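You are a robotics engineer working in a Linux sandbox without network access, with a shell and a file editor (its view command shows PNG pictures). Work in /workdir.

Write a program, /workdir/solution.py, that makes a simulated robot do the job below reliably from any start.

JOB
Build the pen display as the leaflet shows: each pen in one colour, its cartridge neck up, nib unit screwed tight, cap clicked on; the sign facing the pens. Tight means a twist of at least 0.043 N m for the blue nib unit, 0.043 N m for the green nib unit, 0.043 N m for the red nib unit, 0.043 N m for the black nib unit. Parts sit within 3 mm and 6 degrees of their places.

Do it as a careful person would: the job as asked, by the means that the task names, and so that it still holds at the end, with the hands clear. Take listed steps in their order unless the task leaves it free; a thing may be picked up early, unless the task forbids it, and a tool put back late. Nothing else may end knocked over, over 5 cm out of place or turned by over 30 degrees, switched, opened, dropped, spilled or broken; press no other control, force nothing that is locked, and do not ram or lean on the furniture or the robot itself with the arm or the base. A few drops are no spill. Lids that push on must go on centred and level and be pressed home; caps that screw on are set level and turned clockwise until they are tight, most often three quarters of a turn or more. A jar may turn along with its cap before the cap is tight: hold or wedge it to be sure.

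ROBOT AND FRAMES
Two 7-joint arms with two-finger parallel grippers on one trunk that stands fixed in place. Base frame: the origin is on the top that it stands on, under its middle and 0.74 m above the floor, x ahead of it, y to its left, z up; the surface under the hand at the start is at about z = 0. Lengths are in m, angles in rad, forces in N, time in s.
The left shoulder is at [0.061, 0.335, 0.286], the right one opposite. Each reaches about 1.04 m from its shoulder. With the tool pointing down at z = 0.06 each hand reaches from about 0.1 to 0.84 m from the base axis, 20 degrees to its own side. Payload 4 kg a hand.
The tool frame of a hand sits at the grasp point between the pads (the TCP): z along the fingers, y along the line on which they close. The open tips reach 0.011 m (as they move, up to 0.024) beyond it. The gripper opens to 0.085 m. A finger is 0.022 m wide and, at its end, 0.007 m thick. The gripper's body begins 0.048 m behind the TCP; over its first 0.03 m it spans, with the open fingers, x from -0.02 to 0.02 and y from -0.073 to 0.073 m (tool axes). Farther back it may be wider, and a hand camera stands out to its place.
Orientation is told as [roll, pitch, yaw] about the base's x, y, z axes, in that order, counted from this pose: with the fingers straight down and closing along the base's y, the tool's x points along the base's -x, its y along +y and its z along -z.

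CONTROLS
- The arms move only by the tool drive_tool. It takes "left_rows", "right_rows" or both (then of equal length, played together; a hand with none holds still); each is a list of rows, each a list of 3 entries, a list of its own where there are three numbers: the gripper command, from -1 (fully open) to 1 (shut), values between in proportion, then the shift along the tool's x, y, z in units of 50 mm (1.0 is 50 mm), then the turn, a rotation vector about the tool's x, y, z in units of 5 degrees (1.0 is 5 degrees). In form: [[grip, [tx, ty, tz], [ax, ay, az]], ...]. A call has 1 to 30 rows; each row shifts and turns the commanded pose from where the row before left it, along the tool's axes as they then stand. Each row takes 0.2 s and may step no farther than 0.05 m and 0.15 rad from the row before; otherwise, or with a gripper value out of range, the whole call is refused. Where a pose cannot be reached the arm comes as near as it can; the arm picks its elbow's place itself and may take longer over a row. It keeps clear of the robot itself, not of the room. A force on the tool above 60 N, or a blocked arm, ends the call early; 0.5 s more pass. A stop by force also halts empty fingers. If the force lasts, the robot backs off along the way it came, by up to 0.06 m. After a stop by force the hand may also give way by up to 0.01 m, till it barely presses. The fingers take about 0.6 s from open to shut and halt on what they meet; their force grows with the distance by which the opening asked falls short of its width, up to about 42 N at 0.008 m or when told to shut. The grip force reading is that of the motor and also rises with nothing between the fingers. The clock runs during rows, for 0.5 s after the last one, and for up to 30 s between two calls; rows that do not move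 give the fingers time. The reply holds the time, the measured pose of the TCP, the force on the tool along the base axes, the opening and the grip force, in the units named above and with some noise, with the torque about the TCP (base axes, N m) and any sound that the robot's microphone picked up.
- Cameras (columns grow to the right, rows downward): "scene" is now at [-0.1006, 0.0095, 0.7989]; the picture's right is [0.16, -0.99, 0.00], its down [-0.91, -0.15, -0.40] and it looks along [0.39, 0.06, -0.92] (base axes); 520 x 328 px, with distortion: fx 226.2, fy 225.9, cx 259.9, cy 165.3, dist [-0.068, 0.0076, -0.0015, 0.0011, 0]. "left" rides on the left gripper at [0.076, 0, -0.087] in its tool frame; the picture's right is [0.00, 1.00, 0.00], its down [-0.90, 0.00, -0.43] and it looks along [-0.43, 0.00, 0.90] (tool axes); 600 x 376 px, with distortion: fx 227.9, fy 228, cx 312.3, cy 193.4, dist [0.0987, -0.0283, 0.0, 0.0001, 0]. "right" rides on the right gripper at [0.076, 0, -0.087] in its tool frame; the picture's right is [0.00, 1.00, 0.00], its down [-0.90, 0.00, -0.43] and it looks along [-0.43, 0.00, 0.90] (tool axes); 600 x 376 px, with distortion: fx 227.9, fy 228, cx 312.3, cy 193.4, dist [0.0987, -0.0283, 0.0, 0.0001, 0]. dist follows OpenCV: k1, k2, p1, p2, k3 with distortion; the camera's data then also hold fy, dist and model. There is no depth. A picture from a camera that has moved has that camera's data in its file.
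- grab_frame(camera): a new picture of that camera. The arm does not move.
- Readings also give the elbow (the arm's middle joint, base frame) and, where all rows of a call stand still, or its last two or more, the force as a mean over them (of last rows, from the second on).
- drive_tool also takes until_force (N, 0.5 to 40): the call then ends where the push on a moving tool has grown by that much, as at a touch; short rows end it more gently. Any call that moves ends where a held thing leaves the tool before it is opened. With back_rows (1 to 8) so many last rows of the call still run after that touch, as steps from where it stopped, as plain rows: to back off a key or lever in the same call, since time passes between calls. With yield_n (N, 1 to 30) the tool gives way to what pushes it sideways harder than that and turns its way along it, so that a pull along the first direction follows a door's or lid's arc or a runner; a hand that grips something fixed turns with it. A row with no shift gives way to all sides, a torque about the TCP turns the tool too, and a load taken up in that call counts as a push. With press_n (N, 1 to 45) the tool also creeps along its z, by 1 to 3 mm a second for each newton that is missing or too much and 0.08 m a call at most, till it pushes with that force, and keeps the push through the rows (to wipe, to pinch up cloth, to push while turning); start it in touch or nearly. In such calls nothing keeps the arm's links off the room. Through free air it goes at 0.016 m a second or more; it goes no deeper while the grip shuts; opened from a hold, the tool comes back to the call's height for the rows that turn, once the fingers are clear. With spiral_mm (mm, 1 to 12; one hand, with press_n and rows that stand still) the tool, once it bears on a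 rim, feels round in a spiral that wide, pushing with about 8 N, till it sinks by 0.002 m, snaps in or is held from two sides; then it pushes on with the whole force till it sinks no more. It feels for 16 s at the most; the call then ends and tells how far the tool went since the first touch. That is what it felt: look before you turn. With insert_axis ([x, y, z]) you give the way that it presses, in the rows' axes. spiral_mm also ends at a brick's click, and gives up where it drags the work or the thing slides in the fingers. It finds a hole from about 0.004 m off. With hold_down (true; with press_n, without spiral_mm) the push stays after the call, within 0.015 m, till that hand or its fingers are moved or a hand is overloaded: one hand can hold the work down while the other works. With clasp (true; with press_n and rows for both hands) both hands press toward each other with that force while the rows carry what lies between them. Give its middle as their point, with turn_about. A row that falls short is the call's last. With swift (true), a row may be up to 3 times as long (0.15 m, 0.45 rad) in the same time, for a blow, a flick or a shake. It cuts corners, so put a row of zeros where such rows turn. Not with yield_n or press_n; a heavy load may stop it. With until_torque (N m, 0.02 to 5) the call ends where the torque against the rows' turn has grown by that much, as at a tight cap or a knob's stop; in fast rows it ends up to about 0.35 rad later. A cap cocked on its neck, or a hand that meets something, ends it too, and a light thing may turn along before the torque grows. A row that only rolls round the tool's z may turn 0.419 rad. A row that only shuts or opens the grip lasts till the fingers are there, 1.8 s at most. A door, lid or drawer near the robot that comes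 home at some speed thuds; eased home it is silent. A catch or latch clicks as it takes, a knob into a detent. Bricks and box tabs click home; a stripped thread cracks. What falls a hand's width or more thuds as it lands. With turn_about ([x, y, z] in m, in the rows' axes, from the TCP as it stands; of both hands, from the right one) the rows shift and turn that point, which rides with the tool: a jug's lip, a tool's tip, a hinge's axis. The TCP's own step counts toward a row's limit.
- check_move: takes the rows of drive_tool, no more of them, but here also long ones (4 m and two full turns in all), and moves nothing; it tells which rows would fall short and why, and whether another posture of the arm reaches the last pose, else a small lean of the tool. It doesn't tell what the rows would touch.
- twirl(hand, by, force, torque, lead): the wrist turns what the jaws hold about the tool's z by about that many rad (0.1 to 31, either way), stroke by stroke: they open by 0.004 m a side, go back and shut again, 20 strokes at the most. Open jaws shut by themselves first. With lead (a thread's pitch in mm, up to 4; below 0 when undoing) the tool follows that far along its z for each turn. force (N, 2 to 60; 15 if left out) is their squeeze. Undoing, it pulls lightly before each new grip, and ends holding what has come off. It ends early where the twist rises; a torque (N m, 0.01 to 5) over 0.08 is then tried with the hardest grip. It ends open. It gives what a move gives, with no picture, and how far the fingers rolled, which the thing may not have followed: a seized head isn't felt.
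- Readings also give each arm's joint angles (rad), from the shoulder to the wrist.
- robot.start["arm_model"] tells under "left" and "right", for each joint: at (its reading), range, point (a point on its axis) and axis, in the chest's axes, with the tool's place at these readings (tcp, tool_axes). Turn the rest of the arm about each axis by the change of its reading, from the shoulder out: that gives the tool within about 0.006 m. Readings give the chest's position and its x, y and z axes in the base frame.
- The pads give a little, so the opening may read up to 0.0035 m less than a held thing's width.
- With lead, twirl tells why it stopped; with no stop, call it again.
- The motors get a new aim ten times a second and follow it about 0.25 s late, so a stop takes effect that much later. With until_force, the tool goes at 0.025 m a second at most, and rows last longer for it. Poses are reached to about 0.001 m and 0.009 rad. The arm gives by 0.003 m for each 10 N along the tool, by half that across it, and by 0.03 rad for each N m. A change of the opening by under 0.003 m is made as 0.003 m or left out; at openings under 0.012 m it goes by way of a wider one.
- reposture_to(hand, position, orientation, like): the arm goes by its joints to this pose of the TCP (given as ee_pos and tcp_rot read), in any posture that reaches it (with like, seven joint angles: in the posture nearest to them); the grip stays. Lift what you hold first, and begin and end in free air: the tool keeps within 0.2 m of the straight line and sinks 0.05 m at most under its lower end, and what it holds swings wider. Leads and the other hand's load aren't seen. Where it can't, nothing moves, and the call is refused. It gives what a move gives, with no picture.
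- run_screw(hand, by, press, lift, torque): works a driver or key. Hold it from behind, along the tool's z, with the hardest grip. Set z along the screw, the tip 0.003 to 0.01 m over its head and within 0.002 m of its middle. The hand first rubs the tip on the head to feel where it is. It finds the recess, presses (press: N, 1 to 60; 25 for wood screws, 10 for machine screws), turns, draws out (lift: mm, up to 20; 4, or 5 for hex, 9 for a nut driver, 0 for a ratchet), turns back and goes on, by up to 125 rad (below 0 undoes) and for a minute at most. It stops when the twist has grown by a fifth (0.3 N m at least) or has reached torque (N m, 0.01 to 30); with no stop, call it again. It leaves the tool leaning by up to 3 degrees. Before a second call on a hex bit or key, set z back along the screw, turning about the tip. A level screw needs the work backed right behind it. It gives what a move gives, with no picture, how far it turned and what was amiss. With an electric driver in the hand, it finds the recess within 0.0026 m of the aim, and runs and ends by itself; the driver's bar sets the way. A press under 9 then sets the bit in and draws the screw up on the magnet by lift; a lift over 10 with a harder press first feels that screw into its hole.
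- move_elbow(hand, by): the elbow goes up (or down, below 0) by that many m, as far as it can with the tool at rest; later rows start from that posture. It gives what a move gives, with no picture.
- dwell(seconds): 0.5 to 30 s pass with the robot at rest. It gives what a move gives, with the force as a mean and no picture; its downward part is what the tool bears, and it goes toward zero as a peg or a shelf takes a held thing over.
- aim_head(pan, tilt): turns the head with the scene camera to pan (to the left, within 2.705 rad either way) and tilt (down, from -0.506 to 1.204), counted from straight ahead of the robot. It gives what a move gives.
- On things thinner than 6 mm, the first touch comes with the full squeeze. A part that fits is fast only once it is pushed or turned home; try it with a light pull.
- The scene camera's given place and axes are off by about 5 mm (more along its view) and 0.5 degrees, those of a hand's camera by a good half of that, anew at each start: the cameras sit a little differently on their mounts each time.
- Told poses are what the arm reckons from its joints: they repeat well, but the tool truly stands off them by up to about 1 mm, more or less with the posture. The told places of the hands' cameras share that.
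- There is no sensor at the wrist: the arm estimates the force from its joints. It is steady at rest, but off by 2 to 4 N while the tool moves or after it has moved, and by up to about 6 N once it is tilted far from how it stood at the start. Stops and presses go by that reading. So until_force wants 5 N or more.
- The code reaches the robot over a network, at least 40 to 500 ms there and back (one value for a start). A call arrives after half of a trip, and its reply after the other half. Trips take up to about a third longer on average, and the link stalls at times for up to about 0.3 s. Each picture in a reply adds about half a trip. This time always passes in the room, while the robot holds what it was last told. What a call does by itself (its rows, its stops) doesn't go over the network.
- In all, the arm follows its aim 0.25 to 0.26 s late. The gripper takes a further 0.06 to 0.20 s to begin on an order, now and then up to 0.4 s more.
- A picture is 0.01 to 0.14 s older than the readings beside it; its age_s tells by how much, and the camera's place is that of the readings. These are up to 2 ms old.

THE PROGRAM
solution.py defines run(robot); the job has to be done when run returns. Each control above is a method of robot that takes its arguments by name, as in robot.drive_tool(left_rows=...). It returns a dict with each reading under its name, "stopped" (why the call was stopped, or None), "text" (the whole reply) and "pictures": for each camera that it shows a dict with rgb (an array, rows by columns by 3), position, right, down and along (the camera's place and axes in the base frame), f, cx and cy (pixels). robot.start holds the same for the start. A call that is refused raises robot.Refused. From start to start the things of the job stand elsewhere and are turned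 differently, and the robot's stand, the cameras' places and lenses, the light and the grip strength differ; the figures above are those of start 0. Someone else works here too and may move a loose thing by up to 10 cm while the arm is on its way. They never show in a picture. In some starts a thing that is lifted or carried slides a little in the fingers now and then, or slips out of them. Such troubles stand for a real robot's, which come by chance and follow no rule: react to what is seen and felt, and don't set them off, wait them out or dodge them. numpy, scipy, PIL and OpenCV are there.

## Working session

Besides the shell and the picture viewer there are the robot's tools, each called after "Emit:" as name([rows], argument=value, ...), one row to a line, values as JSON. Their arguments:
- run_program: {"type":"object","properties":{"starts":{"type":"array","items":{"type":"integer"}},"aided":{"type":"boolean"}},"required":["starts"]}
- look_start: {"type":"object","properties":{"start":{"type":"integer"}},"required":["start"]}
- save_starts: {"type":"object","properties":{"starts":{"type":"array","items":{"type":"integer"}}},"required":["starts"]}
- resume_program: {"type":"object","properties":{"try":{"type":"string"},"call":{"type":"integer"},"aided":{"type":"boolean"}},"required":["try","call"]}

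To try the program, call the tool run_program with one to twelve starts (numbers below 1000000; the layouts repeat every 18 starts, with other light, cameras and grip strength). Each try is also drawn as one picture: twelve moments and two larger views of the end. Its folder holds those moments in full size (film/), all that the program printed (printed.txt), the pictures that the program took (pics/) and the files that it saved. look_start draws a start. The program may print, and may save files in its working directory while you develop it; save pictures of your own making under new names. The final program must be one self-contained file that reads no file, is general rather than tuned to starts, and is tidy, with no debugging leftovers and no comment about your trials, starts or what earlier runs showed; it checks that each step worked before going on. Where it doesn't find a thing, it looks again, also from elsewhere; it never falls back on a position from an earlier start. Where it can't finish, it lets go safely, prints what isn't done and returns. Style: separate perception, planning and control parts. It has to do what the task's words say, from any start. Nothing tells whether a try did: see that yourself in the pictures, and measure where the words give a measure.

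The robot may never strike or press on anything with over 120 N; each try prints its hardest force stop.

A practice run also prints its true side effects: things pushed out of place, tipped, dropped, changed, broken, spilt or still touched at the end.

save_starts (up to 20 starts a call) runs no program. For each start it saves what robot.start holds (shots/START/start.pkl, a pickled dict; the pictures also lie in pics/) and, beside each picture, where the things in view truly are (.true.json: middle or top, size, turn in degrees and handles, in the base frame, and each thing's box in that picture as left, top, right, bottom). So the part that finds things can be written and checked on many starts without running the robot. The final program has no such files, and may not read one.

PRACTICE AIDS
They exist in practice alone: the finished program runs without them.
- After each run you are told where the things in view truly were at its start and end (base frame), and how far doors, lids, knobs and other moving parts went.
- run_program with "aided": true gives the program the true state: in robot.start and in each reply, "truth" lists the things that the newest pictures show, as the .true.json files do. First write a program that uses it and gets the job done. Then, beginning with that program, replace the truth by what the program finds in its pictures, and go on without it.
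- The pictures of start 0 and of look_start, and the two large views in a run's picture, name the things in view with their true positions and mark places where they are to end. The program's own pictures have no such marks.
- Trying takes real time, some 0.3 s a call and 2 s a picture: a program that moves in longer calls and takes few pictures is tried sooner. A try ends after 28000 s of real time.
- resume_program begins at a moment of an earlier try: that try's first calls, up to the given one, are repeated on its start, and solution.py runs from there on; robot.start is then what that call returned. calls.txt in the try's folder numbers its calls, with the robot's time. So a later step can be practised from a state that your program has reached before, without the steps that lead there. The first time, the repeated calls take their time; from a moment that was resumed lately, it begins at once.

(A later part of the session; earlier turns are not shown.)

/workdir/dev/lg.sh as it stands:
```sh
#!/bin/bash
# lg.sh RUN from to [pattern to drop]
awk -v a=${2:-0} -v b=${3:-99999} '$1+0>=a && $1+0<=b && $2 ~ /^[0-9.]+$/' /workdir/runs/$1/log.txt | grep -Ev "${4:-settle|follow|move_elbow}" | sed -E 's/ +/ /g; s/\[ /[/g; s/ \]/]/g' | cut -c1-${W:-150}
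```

View /workdir/runs/037_start188/film.png

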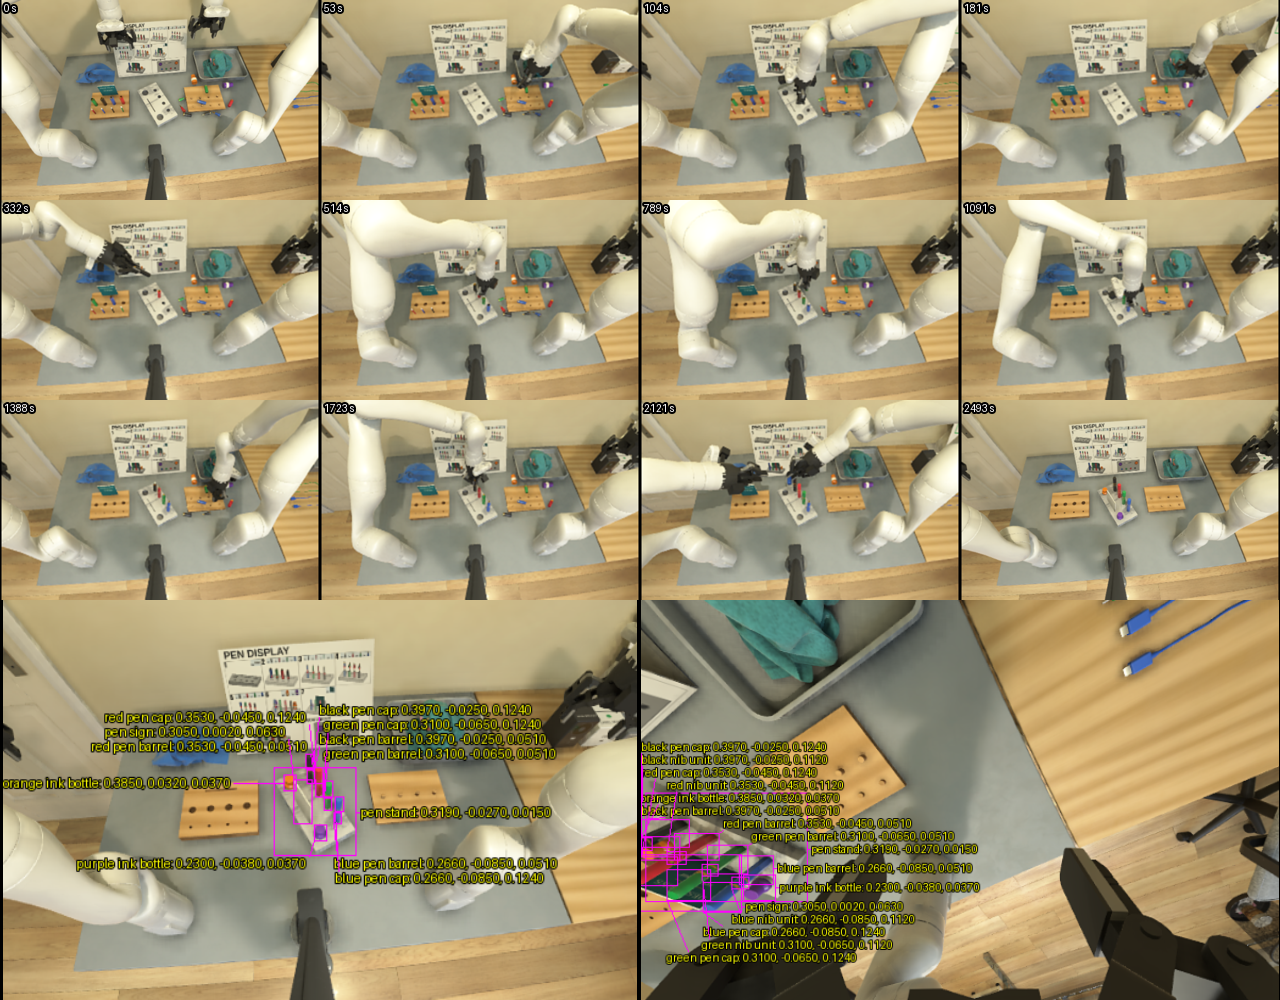

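Emit:
run_program(starts=[208,209,210,211,212,213,214,215,216,217,224,225])

```text
start 208: the program ran to its end; ended at 2534 s after 1563 calls; force stops 0; side effects: none; picture: runs/038_start208/film.png
truly, at the start (base frame, m): pen stand middle [0.345, -0.144, 0.015], turned -1.0 degrees; blue pen barrel middle [0.335, 0.155, 0.049], turned -90.0 degrees; green pen barrel middle [0.335, 0.255, 0.049], turned -90.0 degrees; red pen barrel middle [0.335, 0.105, 0.049], turned -90.0 degrees; black pen barrel middle [0.335, 0.205, 0.049], turned -90.0 degrees; purple ink bottle middle [0.376, -0.51, 0.016], turned 1.0 degrees; orange ink bottle middle [0.398, -0.322, 0.041], turned 23.0 degrees; pen sign middle [0.393, 0.18, 0.061], turned -90.0 degrees; blue nib unit middle [0.27, -0.483, 0.006], turned 59.0 degrees; blue pen cap middle [0.33, -0.346, 0.021], turned -142.0 degrees; green nib unit middle [0.29, -0.232, 0.014], turned 110.0 degrees; green pen cap middle [0.31, -0.301, 0.021], turned -121.0 degrees; red nib unit middle [0.426, -0.219, 0.006], turned -121.0 degrees; red pen cap middle [0.299, -0.388, 0.021], turned 85.0 degrees; black nib unit middle [0.317, -0.457, 0.016], turned -132.0 degrees; black pen cap middle [0.374, -0.277, 0.021], turned -112.0 degrees
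truly, at the end (base frame, m): pen stand middle [0.345, -0.144, 0.015], turned -1.0 degrees; blue pen barrel middle [0.272, -0.172, 0.051], turned -63.0 degrees; green pen barrel middle [0.32, -0.173, 0.051], turned -124.0 degrees; red pen barrel middle [0.368, -0.175, 0.051], turned -64.0 degrees; black pen barrel middle [0.416, -0.175, 0.051], turned -64.0 degrees; purple ink bottle middle [0.26, -0.115, 0.037], turned 68.0 degrees; orange ink bottle middle [0.429, -0.118, 0.037], turned -156.0 degrees; pen sign middle [0.346, -0.111, 0.063], turned -1.0 degrees; blue nib unit middle [0.272, -0.172, 0.112], turned 99.0 degrees; blue pen cap middle [0.272, -0.172, 0.124], turned -71.0 degrees; green nib unit middle [0.32, -0.173, 0.112], turned -12.0 degrees; green pen cap middle [0.32, -0.173, 0.124], turned -77.0 degrees; red nib unit middle [0.368, -0.175, 0.112], turned -115.0 degrees; red pen cap middle [0.368, -0.175, 0.124], turned -69.0 degrees; black nib unit middle [0.416, -0.175, 0.112], turned -48.0 degrees; black pen cap middle [0.416, -0.175, 0.124], turned -66.0 degrees
The display is built.

start 209: the program ran to its end; ended at 2777 s after 1424 calls; force stops 0; side effects: none; picture: runs/038_start209/film.png
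truly, at the start (base frame, m): pen stand middle [0.316, -0.116, 0.015], turned 170.0 degrees; blue pen barrel middle [0.335, 0.105, 0.049], turned -90.0 degrees; blue ink cartridge middle [0.283, 0.155, 0.043], turned -90.0 degrees; green pen barrel middle [0.335, 0.205, 0.049], turned -90.0 degrees; green ink cartridge middle [0.283, 0.055, 0.043], turned -90.0 degrees; red pen barrel middle [0.335, 0.055, 0.049], turned -90.0 degrees; red ink cartridge middle [0.283, 0.205, 0.043], turned -90.0 degrees; black pen barrel middle [0.335, 0.155, 0.049], turned -90.0 degrees; black ink cartridge middle [0.283, 0.105, 0.043], turned -90.0 degrees; purple ink bottle middle [0.371, -0.461, 0.041], turned 45.0 degrees; orange ink bottle middle [0.406, -0.389, 0.041], turned -128.0 degrees; pen sign middle [0.393, 0.13, 0.061], turned -90.0 degrees; blue nib unit middle [0.301, -0.357, 0.018], turned -98.0 degrees; blue pen cap middle [0.356, -0.253, 0.009], turned 115.0 degrees; green nib unit middle [0.237, -0.329, 0.006], turned -176.0 degrees; green pen cap middle [0.286, -0.394, 0.021], turned -94.0 degrees
truly, at the end (base frame, m): pen stand middle [0.316, -0.116, 0.015], turned 170.0 degrees; blue pen barrel middle [0.392, -0.099, 0.051], turned 107.0 degrees; green pen barrel middle [0.345, -0.091, 0.051], turned -73.0 degrees; red pen barrel middle [0.298, -0.082, 0.051], turned 46.0 degrees; black pen barrel middle [0.25, -0.074, 0.051], turned -133.0 degrees; purple ink bottle middle [0.394, -0.157, 0.037], turned -55.0 degrees; orange ink bottle middle [0.228, -0.129, 0.037], turned -17.0 degrees; pen sign middle [0.311, -0.149, 0.063], turned 170.0 degrees; blue nib unit middle [0.392, -0.099, 0.112], turned -24.0 degrees; blue pen cap middle [0.392,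 -0.099, 0.124], turned 125.0 degrees; green nib unit middle [0.345, -0.091, 0.112], turned 38.0 degrees; green pen cap middle [0.345, -0.091, 0.124], turned -99.0 degrees; red nib unit middle [0.298, -0.082, 0.112], turned 25.0 degrees; red pen cap middle [0.298, -0.082, 0.124], turned 154.0 degrees; black nib unit middle [0.25, -0.074, 0.112], turned 68.0 degrees; black pen cap middle [0.25, -0.074, 0.124], turned 95.0 degrees
The display is built.

start 210: the program ran to its end; ended at 2079 s after 1333 calls; force stops 0; side effects: none; picture: runs/038_start210/film.png
truly, at the start (base frame, m): pen stand middle [0.302, 0.043, 0.015], turned 166.0 degrees; blue pen barrel middle [0.337, 0.295, 0.049], turned -91.0 degrees; blue ink cartridge middle [0.286, 0.346, 0.043], turned -91.0 degrees; green pen barrel middle [0.339, 0.395, 0.049], turned -91.0 degrees; green ink cartridge middle [0.284, 0.246, 0.043], turned -91.0 degrees; red pen barrel middle [0.336, 0.245, 0.049], turned -91.0 degrees; red ink cartridge middle [0.287, 0.396, 0.043], turned -91.0 degrees; black pen barrel middle [0.338, 0.345, 0.049], turned -91.0 degrees; black ink cartridge middle [0.285, 0.296, 0.043], turned -91.0 degrees; purple ink bottle middle [0.287, -0.247, 0.041], turned 96.0 degrees; orange ink bottle middle [0.368, -0.169, 0.041], turned -126.0 degrees; pen sign middle [0.396, 0.319, 0.061], turned -91.0 degrees; blue nib unit middle [0.247, -0.185, 0.014], turned -133.0 degrees; blue pen cap middle [0.317, -0.196, 0.021], turned 179.0 degrees; green nib unit middle [0.45, -0.118, 0.006], turned -151.0 degrees; green pen cap middle [0.321, -0.085, 0.017], turned 119.0 degrees
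truly, at the end (base frame, m): pen stand middle [0.302, 0.043, 0.015], turned 166.0 degrees; blue pen barrel middle [0.379, 0.056, 0.051], turned -15.0 degrees; green pen barrel middle [0.332, 0.067, 0.051], turned -137.0 degrees; red pen barrel middle [0.286, 0.078, 0.051], turned -77.0 degrees; black pen barrel middle [0.239, 0.09, 0.051], turned -137.0 degrees; purple ink bottle middle [0.378, -0.003, 0.037], turned 113.0 degrees; orange ink bottle middle [0.213, 0.038, 0.037], turned 100.0 degrees; pen sign middle [0.294, 0.007, 0.063], turned 166.0 degrees; blue pen cap middle [0.379, 0.056, 0.124], turned -89.0 degrees; green nib unit middle [0.332, 0.067, 0.112], turned -43.0 degrees; green pen cap middle [0.332, 0.067, 0.124], turned -31.0 degrees; red nib unit middle [0.286, 0.078, 0.112], turned 66.0 degrees; red pen cap middle [0.286, 0.078, 0.124], turned -13.0 degrees; black nib unit middle [0.239, 0.09, 0.112], turned -69.0 degrees; black pen cap middle [0.239, 0.09, 0.124], turned -59.0 degrees; blue plug middle [0.232, -0.729, 0.006], turned 0.0 degrees
The display is built.

start 211: the program ran to its end; ended at 2590 s after 1528 calls; force stops 0; side effects: none; picture: runs/038_start211/film.png
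truly, at the start (base frame, m): pen stand middle [0.231, -0.163, 0.015], turned 3.0 degrees; blue pen barrel middle [0.285, 0.055, 0.049], turned -90.0 degrees; blue ink cartridge middle [0.233, 0.105, 0.043], turned -90.0 degrees; green pen barrel middle [0.285, 0.155, 0.049], turned -90.0 degrees; green ink cartridge middle [0.233, 0.005, 0.043], turned -90.0 degrees; red pen barrel middle [0.285, 0.005, 0.049], turned -90.0 degrees; red ink cartridge middle [0.233, 0.155, 0.043], turned -90.0 degrees; black pen barrel middle [0.285, 0.105, 0.049], turned -90.0 degrees; black ink cartridge middle [0.233, 0.055, 0.043], turned -90.0 degrees; purple ink bottle middle [0.209, -0.407, 0.041], turned 126.0 degrees; pen sign middle [0.343, 0.08, 0.061], turned -90.0 degrees; blue nib unit middle [0.299, -0.59, 0.006], turned -73.0 degrees; blue pen cap middle [0.345, -0.483, 0.021], turned -101.0 degrees; green nib unit middle [0.259, -0.584, 0.006], turned -43.0 degrees; green pen cap middle [0.257, -0.418, 0.021], turned 155.0 degrees; red nib unit middle [0.246, -0.291, 0.006], turned 77.0 degrees
truly, at the end (base frame, m): pen stand middle [0.231, -0.163, 0.015], turned 3.0 degrees; blue pen barrel middle [0.161, -0.197, 0.051], turned -119.0 degrees; green pen barrel middle [0.209, -0.194, 0.051], turned -120.0 degrees; red pen barrel middle [0.257, -0.192, 0.051], turned -119.0 degrees; black pen barrel middle [0.305, -0.189, 0.051], turned -119.0 degrees; purple ink bottle middle [0.145, -0.141, 0.037], turned -141.0 degrees; orange ink bottle middle [0.314, -0.132, 0.037], turned -92.0 degrees; pen sign middle [0.23, -0.128, 0.063], turned 3.0 degrees; blue nib unit middle [0.161, -0.197, 0.112], turned 142.0 degrees; blue pen cap middle [0.161, -0.197,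 0.124], turned 109.0 degrees; green nib unit middle [0.209, -0.194, 0.112], turned 157.0 degrees; green pen cap middle [0.209, -0.194, 0.124], turned -164.0 degrees; red nib unit middle [0.257, -0.192, 0.112], turned 51.0 degrees; red pen cap middle [0.257, -0.192, 0.124], turned -76.0 degrees; black nib unit middle [0.305, -0.189, 0.112], turned -170.0 degrees; black pen cap middle [0.305, -0.189, 0.124], turned -72.0 degrees
The display is built.

start 212: the program ran to its end; ended at 2482 s after 1536 calls; force stops 0; side effects: none; picture: runs/038_start212/film.png
truly, at the start (base frame, m): pen stand middle [0.335, -0.135, 0.015], turned -90.0 degrees; blue pen barrel middle [0.335, 0.105, 0.049], turned -90.0 degrees; blue ink cartridge middle [0.283, 0.155, 0.043], turned -90.0 degrees; green pen barrel middle [0.335, 0.205, 0.049], turned -90.0 degrees; green ink cartridge middle [0.283, 0.055, 0.043], turned -90.0 degrees; red pen barrel middle [0.335, 0.055, 0.049], turned -90.0 degrees; red ink cartridge middle [0.283, 0.205, 0.043], turned -90.0 degrees; black pen barrel middle [0.335, 0.155, 0.049], turned -90.0 degrees; black ink cartridge middle [0.283, 0.105, 0.043], turned -90.0 degrees; purple ink bottle middle [0.412, -0.444, 0.041], turned -84.0 degrees; orange ink bottle middle [0.471, -0.314, 0.016], turned -87.0 degrees; pen sign middle [0.393, 0.13, 0.061], turned -90.0 degrees; blue nib unit middle [0.348, -0.415, 0.018], turned -19.0 degrees; blue pen cap middle [0.273, -0.385, 0.021], turned 33.0 degrees; green nib unit middle [0.423, -0.36, 0.014], turned 19.0 degrees; green pen cap middle [0.353, -0.522, 0.016], turned -123.0 degrees
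truly, at the end (base frame, m): pen stand middle [0.335, -0.135, 0.015], turned -90.0 degrees; blue pen barrel middle [0.305, -0.063, 0.051], turned -34.0 degrees; green pen barrel middle [0.305, -0.111, 0.051], turned -93.0 degrees; red pen barrel middle [0.305, -0.159, 0.051], turned -93.0 degrees; black pen barrel middle [0.305, -0.207, 0.051], turned -93.0 degrees; purple ink bottle middle [0.361, -0.05, 0.037], turned 29.0 degrees; orange ink bottle middle [0.361, -0.22, 0.037], turned -63.0 degrees; pen sign middle [0.372, -0.135, 0.063], turned -90.0 degrees; blue nib unit middle [0.305, -0.063, 0.112], turned -66.0 degrees; blue pen cap middle [0.305, -0.063, 0.124], turned -20.0 degrees; green nib unit middle [0.305, -0.111, 0.112], turned -12.0 degrees; green pen cap middle [0.305, -0.111, 0.124], turned -49.0 degrees; red nib unit middle [0.305, -0.159, 0.112], turned -76.0 degrees; red pen cap middle [0.305, -0.159, 0.124], turned -20.0 degrees; black nib unit middle [0.305, -0.207, 0.112], turned 98.0 degrees; black pen cap middle [0.305, -0.207, 0.124], turned 166.0 degrees
The display is built.

start 213: the program ran to its end; ended at 2724 s after 1604 calls; force stops 0; side effects: none; picture: runs/038_start213/film.png
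truly, at the start (base frame, m): pen stand middle [0.25, -0.044, 0.015], turned 8.0 degrees; blue pen barrel middle [0.285, 0.205, 0.049], turned -90.0 degrees; blue ink cartridge middle [0.233, 0.255, 0.043], turned -90.0 degrees; green pen barrel middle [0.285, 0.305, 0.049], turned -90.0 degrees; green ink cartridge middle [0.233, 0.155, 0.043], turned -90.0 degrees; red pen barrel middle [0.285, 0.155, 0.049], turned -90.0 degrees; red ink cartridge middle [0.233, 0.305, 0.043], turned -90.0 degrees; black pen barrel middle [0.285, 0.255, 0.049], turned -90.0 degrees; black ink cartridge middle [0.233, 0.205, 0.043], turned -90.0 degrees; purple ink bottle middle [0.331, -0.308, 0.041], turned 21.0 degrees; orange ink bottle middle [0.409, -0.215, 0.016], turned 92.0 degrees; pen sign middle [0.343, 0.23, 0.061], turned -90.0 degrees; blue nib unit middle [0.321, -0.4, 0.018], turned -50.0 degrees; blue pen cap middle [0.258, -0.343, 0.021], turned -12.0 degrees; green nib unit middle [0.182, -0.32, 0.006], turned -178.0 degrees; green pen cap middle [0.265, -0.177, 0.009], turned 83.0 degrees
truly, at the end (base frame, m): pen stand middle [0.25, -0.044, 0.015], turned 8.0 degrees; blue pen barrel middle [0.183, -0.084, 0.051], turned -115.0 degrees; green pen barrel middle [0.231, -0.077, 0.051], turned -54.0 degrees; red pen barrel middle [0.278, -0.07, 0.051], turned -115.0 degrees; black pen barrel middle [0.326, -0.063, 0.051], turned -114.0 degrees; purple ink bottle middle [0.162, -0.029, 0.037], turned -122.0 degrees; orange ink bottle middle [0.33, -0.005, 0.037], turned -120.0 degrees; pen sign middle [0.246, -0.009, 0.063], turned 8.0 degrees; blue nib unit middle [0.183, -0.084, 0.112], turned -79.0 degrees; blue pen cap middle [0.183, -0.084, 0.124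], turned -57.0 degrees; green nib unit middle [0.231, -0.077, 0.112], turned -36.0 degrees; green pen cap middle [0.231, -0.077, 0.124], turned 131.0 degrees; red nib unit middle [0.278, -0.07, 0.112], turned -17.0 degrees; red pen cap middle [0.278, -0.07, 0.124], turned -127.0 degrees; black nib unit middle [0.326, -0.063, 0.112], turned 21.0 degrees; black pen cap middle [0.326, -0.063, 0.124], turned -173.0 degrees
The display is built.

start 214: the program ran to its end; ended at 2323 s after 1423 calls; force stops 0; side effects: none; picture: runs/038_start214/film.png
truly, at the start (base frame, m): pen stand middle [0.391, -0.122, 0.015], turned -101.0 degrees; blue pen barrel middle [0.335, 0.105, 0.049], turned -90.0 degrees; blue ink cartridge middle [0.283, 0.155, 0.043], turned -90.0 degrees; green pen barrel middle [0.335, 0.205, 0.049], turned -90.0 degrees; red pen barrel middle [0.335, 0.055, 0.049], turned -90.0 degrees; red ink cartridge middle [0.283, 0.205, 0.043], turned -90.0 degrees; black pen barrel middle [0.335, 0.155, 0.049], turned -90.0 degrees; black ink cartridge middle [0.283, 0.105, 0.043], turned -90.0 degrees; purple ink bottle middle [0.388, -0.45, 0.041], turned -90.0 degrees; orange ink bottle middle [0.455, -0.36, 0.016], turned 90.0 degrees; pen sign middle [0.393, 0.13, 0.061], turned -90.0 degrees; blue nib unit middle [0.259, -0.528, 0.006], turned -64.0 degrees; blue pen cap middle [0.348, -0.309, 0.021], turned -86.0 degrees; green nib unit middle [0.292, -0.358, 0.018], turned 117.0 degrees; green pen cap middle [0.427, -0.31, 0.016], turned -27.0 degrees; red nib unit middle [0.354, -0.515, 0.006], turned 97.0 degrees
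truly, at the end (base frame, m): pen stand middle [0.391, -0.122, 0.015], turned -101.0 degrees; blue pen barrel middle [0.374, -0.046, 0.051], turned -103.0 degrees; green pen barrel middle [0.366, -0.093, 0.051], turned -44.0 degrees; red pen barrel middle [0.357, -0.14, 0.051], turned -103.0 degrees; black pen barrel middle [0.348, -0.187, 0.051], turned -104.0 degrees; purple ink bottle middle [0.432, -0.044, 0.037], turned -100.0 degrees; orange ink bottle middle [0.401, -0.211, 0.037], turned -151.0 degrees; pen sign middle [0.425, -0.129, 0.063], turned -101.0 degrees; blue nib unit middle [0.374, -0.046, 0.112], turned -141.0 degrees; blue pen cap middle [0.374, -0.046, 0.124], turned -56.0 degrees; green nib unit middle [0.366, -0.093, 0.112], turned -22.0 degrees; green pen cap middle [0.366, -0.093, 0.124], turned -23.0 degrees; red nib unit middle [0.357, -0.14, 0.112], turned -5.0 degrees; red pen cap middle [0.357, -0.14, 0.124], turned -55.0 degrees; black nib unit middle [0.348, -0.187, 0.112], turned -24.0 degrees; black pen cap middle [0.348, -0.187, 0.124], turned 145.0 degrees
The display is built.

start 215: the program ran to its end; ended at 2855 s after 1454 calls; force stops 0; side effects: none; picture: runs/038_start215/film.png
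truly, at the start (base frame, m): pen stand middle [0.303, -0.137, 0.015], turned -36.0 degrees; blue pen barrel middle [0.335, 0.105, 0.049], turned -90.0 degrees; blue ink cartridge middle [0.283, 0.155, 0.043], turned -90.0 degrees; green pen barrel middle [0.335, 0.205, 0.049], turned -90.0 degrees; green ink cartridge middle [0.283, 0.055, 0.043], turned -90.0 degrees; red pen barrel middle [0.335, 0.055, 0.049], turned -90.0 degrees; red ink cartridge middle [0.283, 0.205, 0.043], turned -90.0 degrees; black pen barrel middle [0.335, 0.155, 0.049], turned -90.0 degrees; black ink cartridge middle [0.283, 0.105, 0.043], turned -90.0 degrees; purple ink bottle middle [0.388, -0.45, 0.041], turned -90.0 degrees; orange ink bottle middle [0.388, -0.35, 0.041], turned -90.0 degrees; pen sign middle [0.393, 0.13, 0.061], turned -90.0 degrees; blue nib unit middle [0.368, -0.501, 0.018], turned 169.0 degrees; blue pen cap middle [0.404, -0.308, 0.021], turned -125.0 degrees; green nib unit middle [0.262, -0.318, 0.018], turned 48.0 degrees; green pen cap middle [0.296, -0.537, 0.009], turned 88.0 degrees
truly, at the end (base frame, m): pen stand middle [0.303, -0.137, 0.015], turned -36.0 degrees; blue pen barrel middle [0.228, -0.119, 0.051], turned 81.0 degrees; green pen barrel middle [0.266, -0.147, 0.051], turned 21.0 degrees; red pen barrel middle [0.305, -0.176, 0.051], turned 22.0 degrees; black pen barrel middle [0.343, -0.204, 0.051], turned -98.0 degrees; purple ink bottle middle [0.251, -0.066, 0.037], turned -155.0 degrees; orange ink bottle middle [0.388, -0.166, 0.037], turned -156.0 degrees; pen sign middle [0.324, -0.109, 0.063], turned -36.0 degrees; blue nib unit middle [0.228, -0.119, 0.112], turned -19.0 degrees; blue pen cap middle [0.228, -0.119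, 0.124], turned 97.0 degrees; green nib unit middle [0.266, -0.147, 0.112], turned -18.0 degrees; green pen cap middle [0.266, -0.147, 0.124], turned -93.0 degrees; red nib unit middle [0.305, -0.176, 0.112], turned -21.0 degrees; red pen cap middle [0.305, -0.176, 0.124], turned -24.0 degrees; black nib unit middle [0.343, -0.204, 0.112], turned -14.0 degrees; black pen cap middle [0.343, -0.204, 0.124], turned 99.0 degrees
The display is built.

start 216: the program ran to its end; ended at 3270 s after 2081 calls; force stops 0; side effects: none; picture: runs/038_start216/film.png
truly, at the start (base frame, m): pen stand middle [0.296, -0.034, 0.015], turned -153.0 degrees; blue pen barrel middle [0.335, 0.205, 0.049], turned -90.0 degrees; blue ink cartridge middle [0.283, 0.255, 0.043], turned -90.0 degrees; green pen barrel middle [0.335, 0.305, 0.049], turned -90.0 degrees; green ink cartridge middle [0.283, 0.155, 0.043], turned -90.0 degrees; red pen barrel middle [0.335, 0.155, 0.049], turned -90.0 degrees; red ink cartridge middle [0.283, 0.305, 0.043], turned -90.0 degrees; black pen barrel middle [0.335, 0.255, 0.049], turned -90.0 degrees; black ink cartridge middle [0.283, 0.205, 0.043], turned -90.0 degrees; purple ink bottle middle [0.358, -0.313, 0.041], turned 37.0 degrees; orange ink bottle middle [0.402, -0.251, 0.041], turned -131.0 degrees; pen sign middle [0.393, 0.23, 0.061], turned -90.0 degrees; blue nib unit middle [0.219, -0.221, 0.006], turned -37.0 degrees; blue pen cap middle [0.326, -0.129, 0.009], turned 128.0 degrees; green nib unit middle [0.246, -0.311, 0.014], turned -150.0 degrees; green pen cap middle [0.304, -0.331, 0.021], turned 115.0 degrees
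truly, at the end (base frame, m): pen stand middle [0.296, -0.034, 0.015], turned -153.0 degrees; blue pen barrel middle [0.347, 0.025, 0.051], turned -95.0 degrees; green pen barrel middle [0.304, 0.003, 0.051], turned -96.0 degrees; red pen barrel middle [0.261, -0.018, 0.051], turned -95.0 degrees; black pen barrel middle [0.219, -0.04, 0.051], turned -97.0 degrees; purple ink bottle middle [0.384, -0.02, 0.037], turned 4.0 degrees; orange ink bottle middle [0.233, -0.098, 0.037], turned -131.0 degrees; pen sign middle [0.311, -0.066, 0.063], turned -153.0 degrees; blue nib unit middle [0.347, 0.025, 0.112], turned -56.0 degrees; blue pen cap middle [0.347, 0.025, 0.124], turned -107.0 degrees; green nib unit middle [0.304, 0.003, 0.112], turned 24.0 degrees; green pen cap middle [0.304, 0.003, 0.124], turned -18.0 degrees; red nib unit middle [0.261, -0.018, 0.112], turned -21.0 degrees; red pen cap middle [0.261, -0.018, 0.124], turned -41.0 degrees; black nib unit middle [0.219, -0.04, 0.112], turned -11.0 degrees; black pen cap middle [0.219, -0.04, 0.124], turned 138.0 degrees
The display is built.

start 217: the program ran to its end; ended at 4642 s after 3049 calls; force stops 0; side effects: none; picture: runs/038_start217/film.png
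truly, at the start (base frame, m): pen stand middle [0.198, 0.124, 0.015], turned 5.0 degrees; blue pen barrel middle [0.235, 0.305, 0.049], turned -90.0 degrees; blue ink cartridge middle [0.183, 0.355, 0.043], turned -90.0 degrees; green pen barrel middle [0.235, 0.405, 0.049], turned -90.0 degrees; green ink cartridge middle [0.183, 0.255, 0.043], turned -90.0 degrees; red pen barrel middle [0.235, 0.255, 0.049], turned -90.0 degrees; red ink cartridge middle [0.183, 0.405, 0.043], turned -90.0 degrees; black pen barrel middle [0.235, 0.355, 0.049], turned -90.0 degrees; black ink cartridge middle [0.183, 0.305, 0.043], turned -90.0 degrees; purple ink bottle middle [0.307, -0.211, 0.041], turned -153.0 degrees; orange ink bottle middle [0.357, -0.099, 0.016], turned 90.0 degrees; pen sign middle [0.293, 0.33, 0.061], turned -90.0 degrees; blue nib unit middle [0.317, -0.301, 0.018], turned 29.0 degrees; blue pen cap middle [0.191, -0.112, 0.021], turned 42.0 degrees; green nib unit middle [0.181, -0.258, 0.018], turned -128.0 degrees; green pen cap middle [0.159, -0.17, 0.021], turned 130.0 degrees
truly, at the end (base frame, m): pen stand middle [0.198, 0.124, 0.015], turned 5.0 degrees; blue pen barrel middle [0.129, 0.088, 0.051], turned -118.0 degrees; green pen barrel middle [0.177, 0.092, 0.051], turned 121.0 degrees; red pen barrel middle [0.225, 0.096, 0.051], turned -58.0 degrees; black pen barrel middle [0.273, 0.1, 0.051], turned -58.0 degrees; purple ink bottle middle [0.112, 0.144, 0.037], turned -146.0 degrees; orange ink bottle middle [0.281, 0.157, 0.037], turned -124.0 degrees; pen sign middle [0.284, 0.376, 0.061], turned -86.0 degrees; blue pen cap middle [0.129, 0.088, 0.124], turned -71.0 degrees; green pen cap middle [0.177, 0.092, 0.124],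 turned -55.0 degrees; red nib unit middle [0.225, 0.096, 0.112], turned 85.0 degrees; red pen cap middle [0.225, 0.096, 0.124], turned 50.0 degrees; black nib unit middle [0.273, 0.1, 0.112], turned 12.0 degrees; black pen cap middle [0.273, 0.1, 0.124], turned -58.0 degrees; green plug middle [0.23, -0.727, 0.006], turned 0.0 degrees; green plug middle [0.282, -0.735, 0.006], turned 0.0 degrees
Not done: teal sign.

start 224: the program ran to its end; ended at 2914 s after 1597 calls; force stops 0; side effects: none; picture: runs/038_start224/film.png
truly, at the start (base frame, m): pen stand middle [0.319, -0.027, 0.015], turned 25.0 degrees; blue pen barrel middle [0.335, 0.205, 0.049], turned -90.0 degrees; blue ink cartridge middle [0.283, 0.255, 0.043], turned -90.0 degrees; green pen barrel middle [0.335, 0.305, 0.049], turned -90.0 degrees; green ink cartridge middle [0.283, 0.155, 0.043], turned -90.0 degrees; red pen barrel middle [0.335, 0.155, 0.049], turned -90.0 degrees; red ink cartridge middle [0.283, 0.305, 0.043], turned -90.0 degrees; black pen barrel middle [0.335, 0.255, 0.049], turned -90.0 degrees; black ink cartridge middle [0.283, 0.205, 0.043], turned -90.0 degrees; purple ink bottle middle [0.405, -0.459, 0.016], turned 1.0 degrees; orange ink bottle middle [0.464, -0.263, 0.016], turned 91.0 degrees; pen sign middle [0.393, 0.23, 0.061], turned -90.0 degrees; blue nib unit middle [0.233, -0.346, 0.006], turned -42.0 degrees; blue pen cap middle [0.303, -0.276, 0.021], turned -23.0 degrees; green nib unit middle [0.338, -0.177, 0.012], turned 138.0 degrees; green pen cap middle [0.384, -0.321, 0.021], turned 87.0 degrees
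truly, at the end (base frame, m): pen stand middle [0.319, -0.027, 0.015], turned 25.0 degrees; blue pen barrel middle [0.266, -0.085, 0.051], turned -97.0 degrees; green pen barrel middle [0.31, -0.065, 0.051], turned -98.0 degrees; red pen barrel middle [0.353, -0.044, 0.051], turned -99.0 degrees; black pen barrel middle [0.397, -0.025, 0.051], turned -96.0 degrees; purple ink bottle middle [0.231, -0.039, 0.037], turned 40.0 degrees; orange ink bottle middle [0.385, 0.032, 0.037], turned -127.0 degrees; pen sign middle [0.305, 0.005, 0.063], turned 25.0 degrees; blue nib unit middle [0.266, -0.085, 0.112], turned 134.0 degrees; blue pen cap middle [0.266, -0.085, 0.124], turned -50.0 degrees; green nib unit middle [0.31, -0.065, 0.112], turned -36.0 degrees; green pen cap middle [0.31, -0.065, 0.124], turned -34.0 degrees; red nib unit middle [0.353, -0.044, 0.112], turned 161.0 degrees; red pen cap middle [0.353, -0.044, 0.124], turned 142.0 degrees; black nib unit middle [0.397, -0.025, 0.112], turned -79.0 degrees; black pen cap middle [0.397, -0.025, 0.124], turned 67.0 degrees
The display is built.

start 225: the program ran to its end; ended at 2685 s after 1735 calls; force stops 0; side effects: none; picture: runs/038_start225/film.png
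truly, at the start (base frame, m): pen stand middle [0.25, 0.027, 0.015], turned 26.0 degrees; blue pen barrel middle [0.294, 0.249, 0.049], turned -94.0 degrees; green pen barrel middle [0.301, 0.348, 0.049], turned -94.0 degrees; red pen barrel middle [0.29, 0.199, 0.049], turned -94.0 degrees; black pen barrel middle [0.297, 0.299, 0.049], turned -94.0 degrees; purple ink bottle middle [0.345, -0.232, 0.041], turned -28.0 degrees; orange ink bottle middle [0.359, -0.148, 0.041], turned -156.0 degrees; pen sign middle [0.353, 0.269, 0.061], turned -94.0 degrees; blue nib unit middle [0.174, -0.247, 0.006], turned 128.0 degrees; blue pen cap middle [0.268, -0.33, 0.021], turned -175.0 degrees; green nib unit middle [0.385, -0.289, 0.006], turned 12.0 degrees; green pen cap middle [0.154, -0.3, 0.009], turned -11.0 degrees; red nib unit middle [0.316, -0.281, 0.018], turned -120.0 degrees; red pen cap middle [0.245, -0.199, 0.021], turned 59.0 degrees; black nib unit middle [0.348, -0.323, 0.018], turned -14.0 degrees; black pen cap middle [0.21, -0.157, 0.021], turned 108.0 degrees
truly, at the end (base frame, m): pen stand middle [0.25, 0.027, 0.015], turned 26.0 degrees; blue pen barrel middle [0.199, -0.031, 0.051], turned -96.0 degrees; green pen barrel middle [0.242, -0.01, 0.051], turned -96.0 degrees; red pen barrel middle [0.285, 0.011, 0.051], turned -96.0 degrees; black pen barrel middle [0.328, 0.032, 0.051], turned -96.0 degrees; purple ink bottle middle [0.162, 0.014, 0.037], turned 177.0 degrees; orange ink bottle middle [0.314, 0.089, 0.037], turned 169.0 degrees; pen sign middle [0.234, 0.058, 0.063], turned 26.0 degrees; blue nib unit middle [0.199, -0.031, 0.112], turned 176.0 degrees; blue pen cap middle [0.199, -0.031, 0.124], turned -34.0 degrees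; green nib unit middle [0.242, -0.01, 0.112], turned -137.0 degrees; green pen cap middle [0.242, -0.01, 0.124], turned -109.0 degrees; red nib unit middle [0.285, 0.011, 0.112], turned -56.0 degrees; red pen cap middle [0.285, 0.011, 0.124], turned -135.0 degrees; black nib unit middle [0.328, 0.032, 0.112], turned 10.0 degrees; black pen cap middle [0.328, 0.032, 0.124], turned -32.0 degrees
The display is built.
```

```bash
cd /workdir; grep "Setback\|ERROR\|thud" runs/038_*/log.txt | grep -v start217 | cut -c1-170; grep -n "== teal sign 1$" runs/038_start217/log.txt; grep "Setback\|ERROR\|thud" runs/038_start217/log.txt | cut -c1-150; grep " print " runs/038_*/log.txt | grep -v 217 | awk '{printf "%s ", $NF}'
```

```text
runs/038_start209/log.txt: 795 1554.4 PRINT Setback: the red nib unit could not be looked at.
runs/038_start209/log.txt: 797 1558.4 PRINT Setback: the red nib unit could not be looked at.
runs/038_start212/log.txt: 572  806.0 PRINT Setback: the fingers met something on the way to the red nib unit.
runs/038_start212/log.txt: 678 1036.5 PRINT Setback: the fingers met something on the way to the red nib unit.
runs/038_start212/log.txt: 694 1056.4 PRINT Setback: the fingers met something on the way to the red nib unit.
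runs/038_start212/log.txt: 796 1283.8 PRINT Setback: the fingers met something on the way to the red nib unit.
runs/038_start213/log.txt: 981 1835.2 PRINT Setback: the black cap was not where it had been seen.
runs/038_start213/log.txt:1008 1875.1 PRINT Setback: the red cap was not where it had been seen.
runs/038_start216/log.txt:1530 2528.3 PRINT Setback: the teal sign slipped out of the fingers.
runs/038_start216/log.txt:1826 2915.3 PRINT Setback: the teal sign was not found.
runs/038_start225/log.txt: 513  673.0 PRINT Setback: the black cartridge did not go in.
runs/038_start225/log.txt: 526  689.1 PRINT Setback: there was no way to the place of the black cartridge.
runs/038_start225/log.txt:1012 1648.9 PRINT Setback: the fingers did not close on the green nib unit.
runs/038_start225/log.txt:1416 2282.8 PRINT Setback: the green cap called for another approach.
737:1594 2653.4 == teal sign 1
 941 1621.2 PRINT Setback: the black nib unit called for another approach.
1000 1723.0 PRINT Setback: the left arm did not get where it was sent.
1608 2673.2 PRINT Setback: the teal sign slipped out of the fingers.
1905 3057.1 PRINT Setback: the teal sign was not found.
2184 3433.0 PRINT Setback: the teal sign was not found.
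2469 3834.3 PRINT Setback: the teal sign was not found.
2758 4236.6 PRINT Setback: the teal sign was not found.
3047 4638.4 PRINT Setback: the teal sign was not found.
0.34 0.20 0.23 0.39 0.26 0.16 0.32 0.28 0.17 0.31 0.21 0.26 0.35 0.20 0.30 0.34 0.19 0.24 0.35 0.25 0.35 0.33 0.23 0.32 0.30 0.21 0.28 0.31 0.26 0.24 0.31 0.22 0.06 
```

```bash
cd /workdir; W=190 dev/lg.sh 038_start217 1590 1720 xxx; echo; W=190 dev/lg.sh 038_start216 1510 2090 "follow|move_elbow"; W=190 dev/lg.sh 038_start217 985 1010 xxx
```

```text
1594 2653.4 follow stand 0.95 [0.84 -0. 0.32]
1594 2653.4 seated purple ink bottle 0.74 [0.31 0.14 0.42] 0.49
1594 2653.4 seated orange ink bottle 0.79 [0.57 -0.61 0.33] 1.45
1594 2653.4 == teal sign 1
1599 2661.8 follow rack 1.00 [0.43 -0.14 0.29]
1599 2661.8 confirm teal sign True at [292.17 329.43 60.97] tilt 0
1600 2661.8 take teal sign left 2.33 4.00 1.00 33.00
1601 2663.3 settle [0.55 -0.7 -0.13] [0.4 0.34 -0.16]
1602 2664.2 settle [-0.37 0.57 -0.46] [-0.12 -0.22 -0.28]
1603 2665.1 settle [-0.28 0.05 1.2] [-0.12 -0.17 0.25]
1604 2665.9 settle [0.51 0.04 -0.59] [-0.18 0.23 0.27]
1606 2670.6 shut 2.90 3.00 [0.75 -0.44 0.88]
1607 2672.0 ! left drive_tool stopped in row 5 (left hand): the held thing left the tool; the commanded pose is now the measured one []
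1608 2673.2 PRINT Setback: the teal sign slipped out of the fingers.
1608 2673.2 == teal sign 2
1628 2696.8 follow rack 0.86 [-0.17 -0.12 0.54]
1644 2714.3 follow rack 0.55 [-1.74 -0.56 0.4]
1659 2732.4 ! left move_elbow ['left hand out of reach, approached as far as the arm can: row 1']
1661 2733.5 follow rack 0.95 [-4.25 0.15 0.34]
1677 2752.8 follow rack 0.94 [0. 0.11 0.37]
1680 2758.4 ! left move_elbow ['left hand out of reach, approached as far as the arm can: row 1']
1694 2778.0 ! left move_elbow ['left hand out of reach, approached as far as the arm can: row 1']
1696 2779.1 follow rack 0.97 [0.02 0.02 0.51]
1699 2782.7 ! left move_elbow ['left hand out of reach, approached as far as the arm can: row 1']
1713 2797.1 follow rack 0.99 [-0.42 -0.24 0.83]
1716 2804.7 ! left move_elbow ['left hand out of reach, approached as far as the arm can: row 1']

1513 2505.6 seated purple ink bottle 0.70 [-1.47 0.81 0.24] 3.27
1513 2505.6 seated orange ink bottle 0.79 [1.62 0.83 -0.37] 1.67
1513 2505.6 == teal sign 1
1521 2516.6 confirm teal sign True at [393.77 229.81 61.51] tilt 0
1522 2516.6 take teal sign left 1.42 4.00 0.00 33.00
1523 2517.9 settle [0.9 -0.46 0.75] [0.25 0.07 0.04]
1524 2518.8 settle [-0.45 0.46 -0.35] [-0.32 0.18 0.03]
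1525 2519.7 settle [-0.29 -0.84 0.15] [0.19 0.01 0.04]
1526 2520.6 settle [-0.21 0.37 0.05] [0.19 0.12 0.04]
1528 2525.5 shut 2.90 3.00 [0.12 0.31 -0.64]
1529 2527.1 ! left drive_tool stopped in row 5 (left hand): the held thing left the tool; the commanded pose is now the measured one []
1530 2528.3 PRINT Setback: the teal sign slipped out of the fingers.
1530 2528.3 == teal sign 2
1596 2602.0 ! check left hand would fall short: row 17, 18 (row 17: the arm would meet the robot's body; short by 0.005 m and 0.017 rad; no clear posture reaches the last pose from here; it 
1621 2633.5 ! check left hand would fall short: row 12 (row 12: the arm would meet the robot's body; short by 0.006 m and 0.105 rad; another posture of the arm reaches the last pose)
1622 2633.5 ! check left hand would fall short: row 13 (row 13: the arm would meet the robot's body; short by 0.006 m and 0.122 rad; another posture of the arm reaches the last pose)
1826 2915.3 PRINT Setback: the teal sign was not found.
1826 2915.3 == teal sign 11
1827 2916.8 ! left reposture_to []
1830 2921.7 ! right reposture_to []
1848 2944.5 ! check right hand would fall short: row 7, 8 (row 7: the arm would meet the robot's body; short by 0.028 m and 0.035 rad; no clear posture reaches the last pose from here; it do
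1849 2944.5 ! check right hand would fall short: row 8, 9, 10 (row 8: the arm would meet the robot's body; short by 0.026 m and 0.035 rad; no clear posture reaches the last pose from here; i
1850 2944.5 ! check right hand would fall short: row 12, 13, 14 (row 12: the arm would meet the robot's body; short by 0.007 m and 0.0 rad; no clear posture reaches the last pose from here; 
1851 2944.5 ! check right hand would fall short: row 16 (row 16: the arm would meet the robot's body; short by 0.068 m and 0.0 rad; no clear posture reaches the last pose from here; it does 
2022 3176.3 found teal sign 0.38 at [394.84 228.24 60.26] tilt 2
2022 3176.3 == teal sign 12
2027 3185.1 confirm teal sign True at [395.07 227.32 61.09] tilt 1
2028 3185.1 take teal sign left 1.59 4.00 0.00 33.00
2029 3186.5 settle [0.32 0.15 -0.6] [-0.07 0.19 0.04]
2030 3187.4 settle [-0.92 0.3 1.09] [-0.07 0.19 0.16]
2031 3188.4 settle [0.08 0.05 -0.91] [-0.19 -0.27 -0.37]
2032 3189.3 settle [0.23 -0.24 0.09] [-0.19 -0.21 0.15]
2034 3194.2 shut 2.90 3.00 [0.4 0.13 -0.99]
2035 3195.8 == teal sign 13
2041 3204.6 print 0.21
2041 3204.6 inspect teal sign 0.96 d[-1.23 -1.93 -0.4] r[0.4 1.86 -0.63] at [326.36 40.46 297.64] tilt 44
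2047 3216.0 hover left [0.57 -0.11 -0.11]
2048 3217.4 settle [0.37 0.12 -0.12] [0.07 -0.13 -0.25]
2049 3219.0 settle [-0.83 -0.18 0.98] [-0.08 -0.08 -0.29]
2050 3220.0 settle [0.07 -0.18 -0.72] [0.02 -0.16 0.25]
2051 3220.8 settle [-0.03 -0.18 -0.12] [0.09 0.45 0.23]
2052 3222.4 corner 1 0 [-0.25 -0.72 22.78]
2055 3226.6 corner 1 0.90 [-0.85 0.78 23.28]
2058 3230.2 corner 1 -0.90 [0.75 -0.52 13.88]
2059 3232.0 levelled [-0.51 -1.81 14.01] [-0.24 -0.08 -0.22]
2060 3234.4 lowered [-0.41 -1.01 1.11]
2062 3237.2 == check 14
2078 3263.1 print 0.28
2078 3263.1 seated teal sign 0.48 [-3.01 0.17 0.66] 1.67
2081 3269.5 PRINT The display is built.
2081 3269.5 real 3828.48 cpu 168.52
 990 1699.2 follow peg board 0.94 [-0.45 0.1 0.24]
 990 1699.2 found black nib unit 0.57 at [119.91 -170.39 6.48] tilt 100
 990 1699.2 == black nib unit 5
 998 1716.6 ! left drive_tool stopped in row 19 (left hand): the arm was blocked (arm near the robot's body); the commanded pose is now the measured one []
1000 1723.0 ! left reposture_to []
1000 1723.0 PRINT Setback: the left arm did not get where it was sent.
1000 1723.0 == black nib unit 6
1008 1736.2 confirm black nib unit 2 0.61 True at [119.24 -170.08 6.31] tilt 98
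1010 1738.6 take black nib unit left 9.40 1.60 1.80 24.20
```

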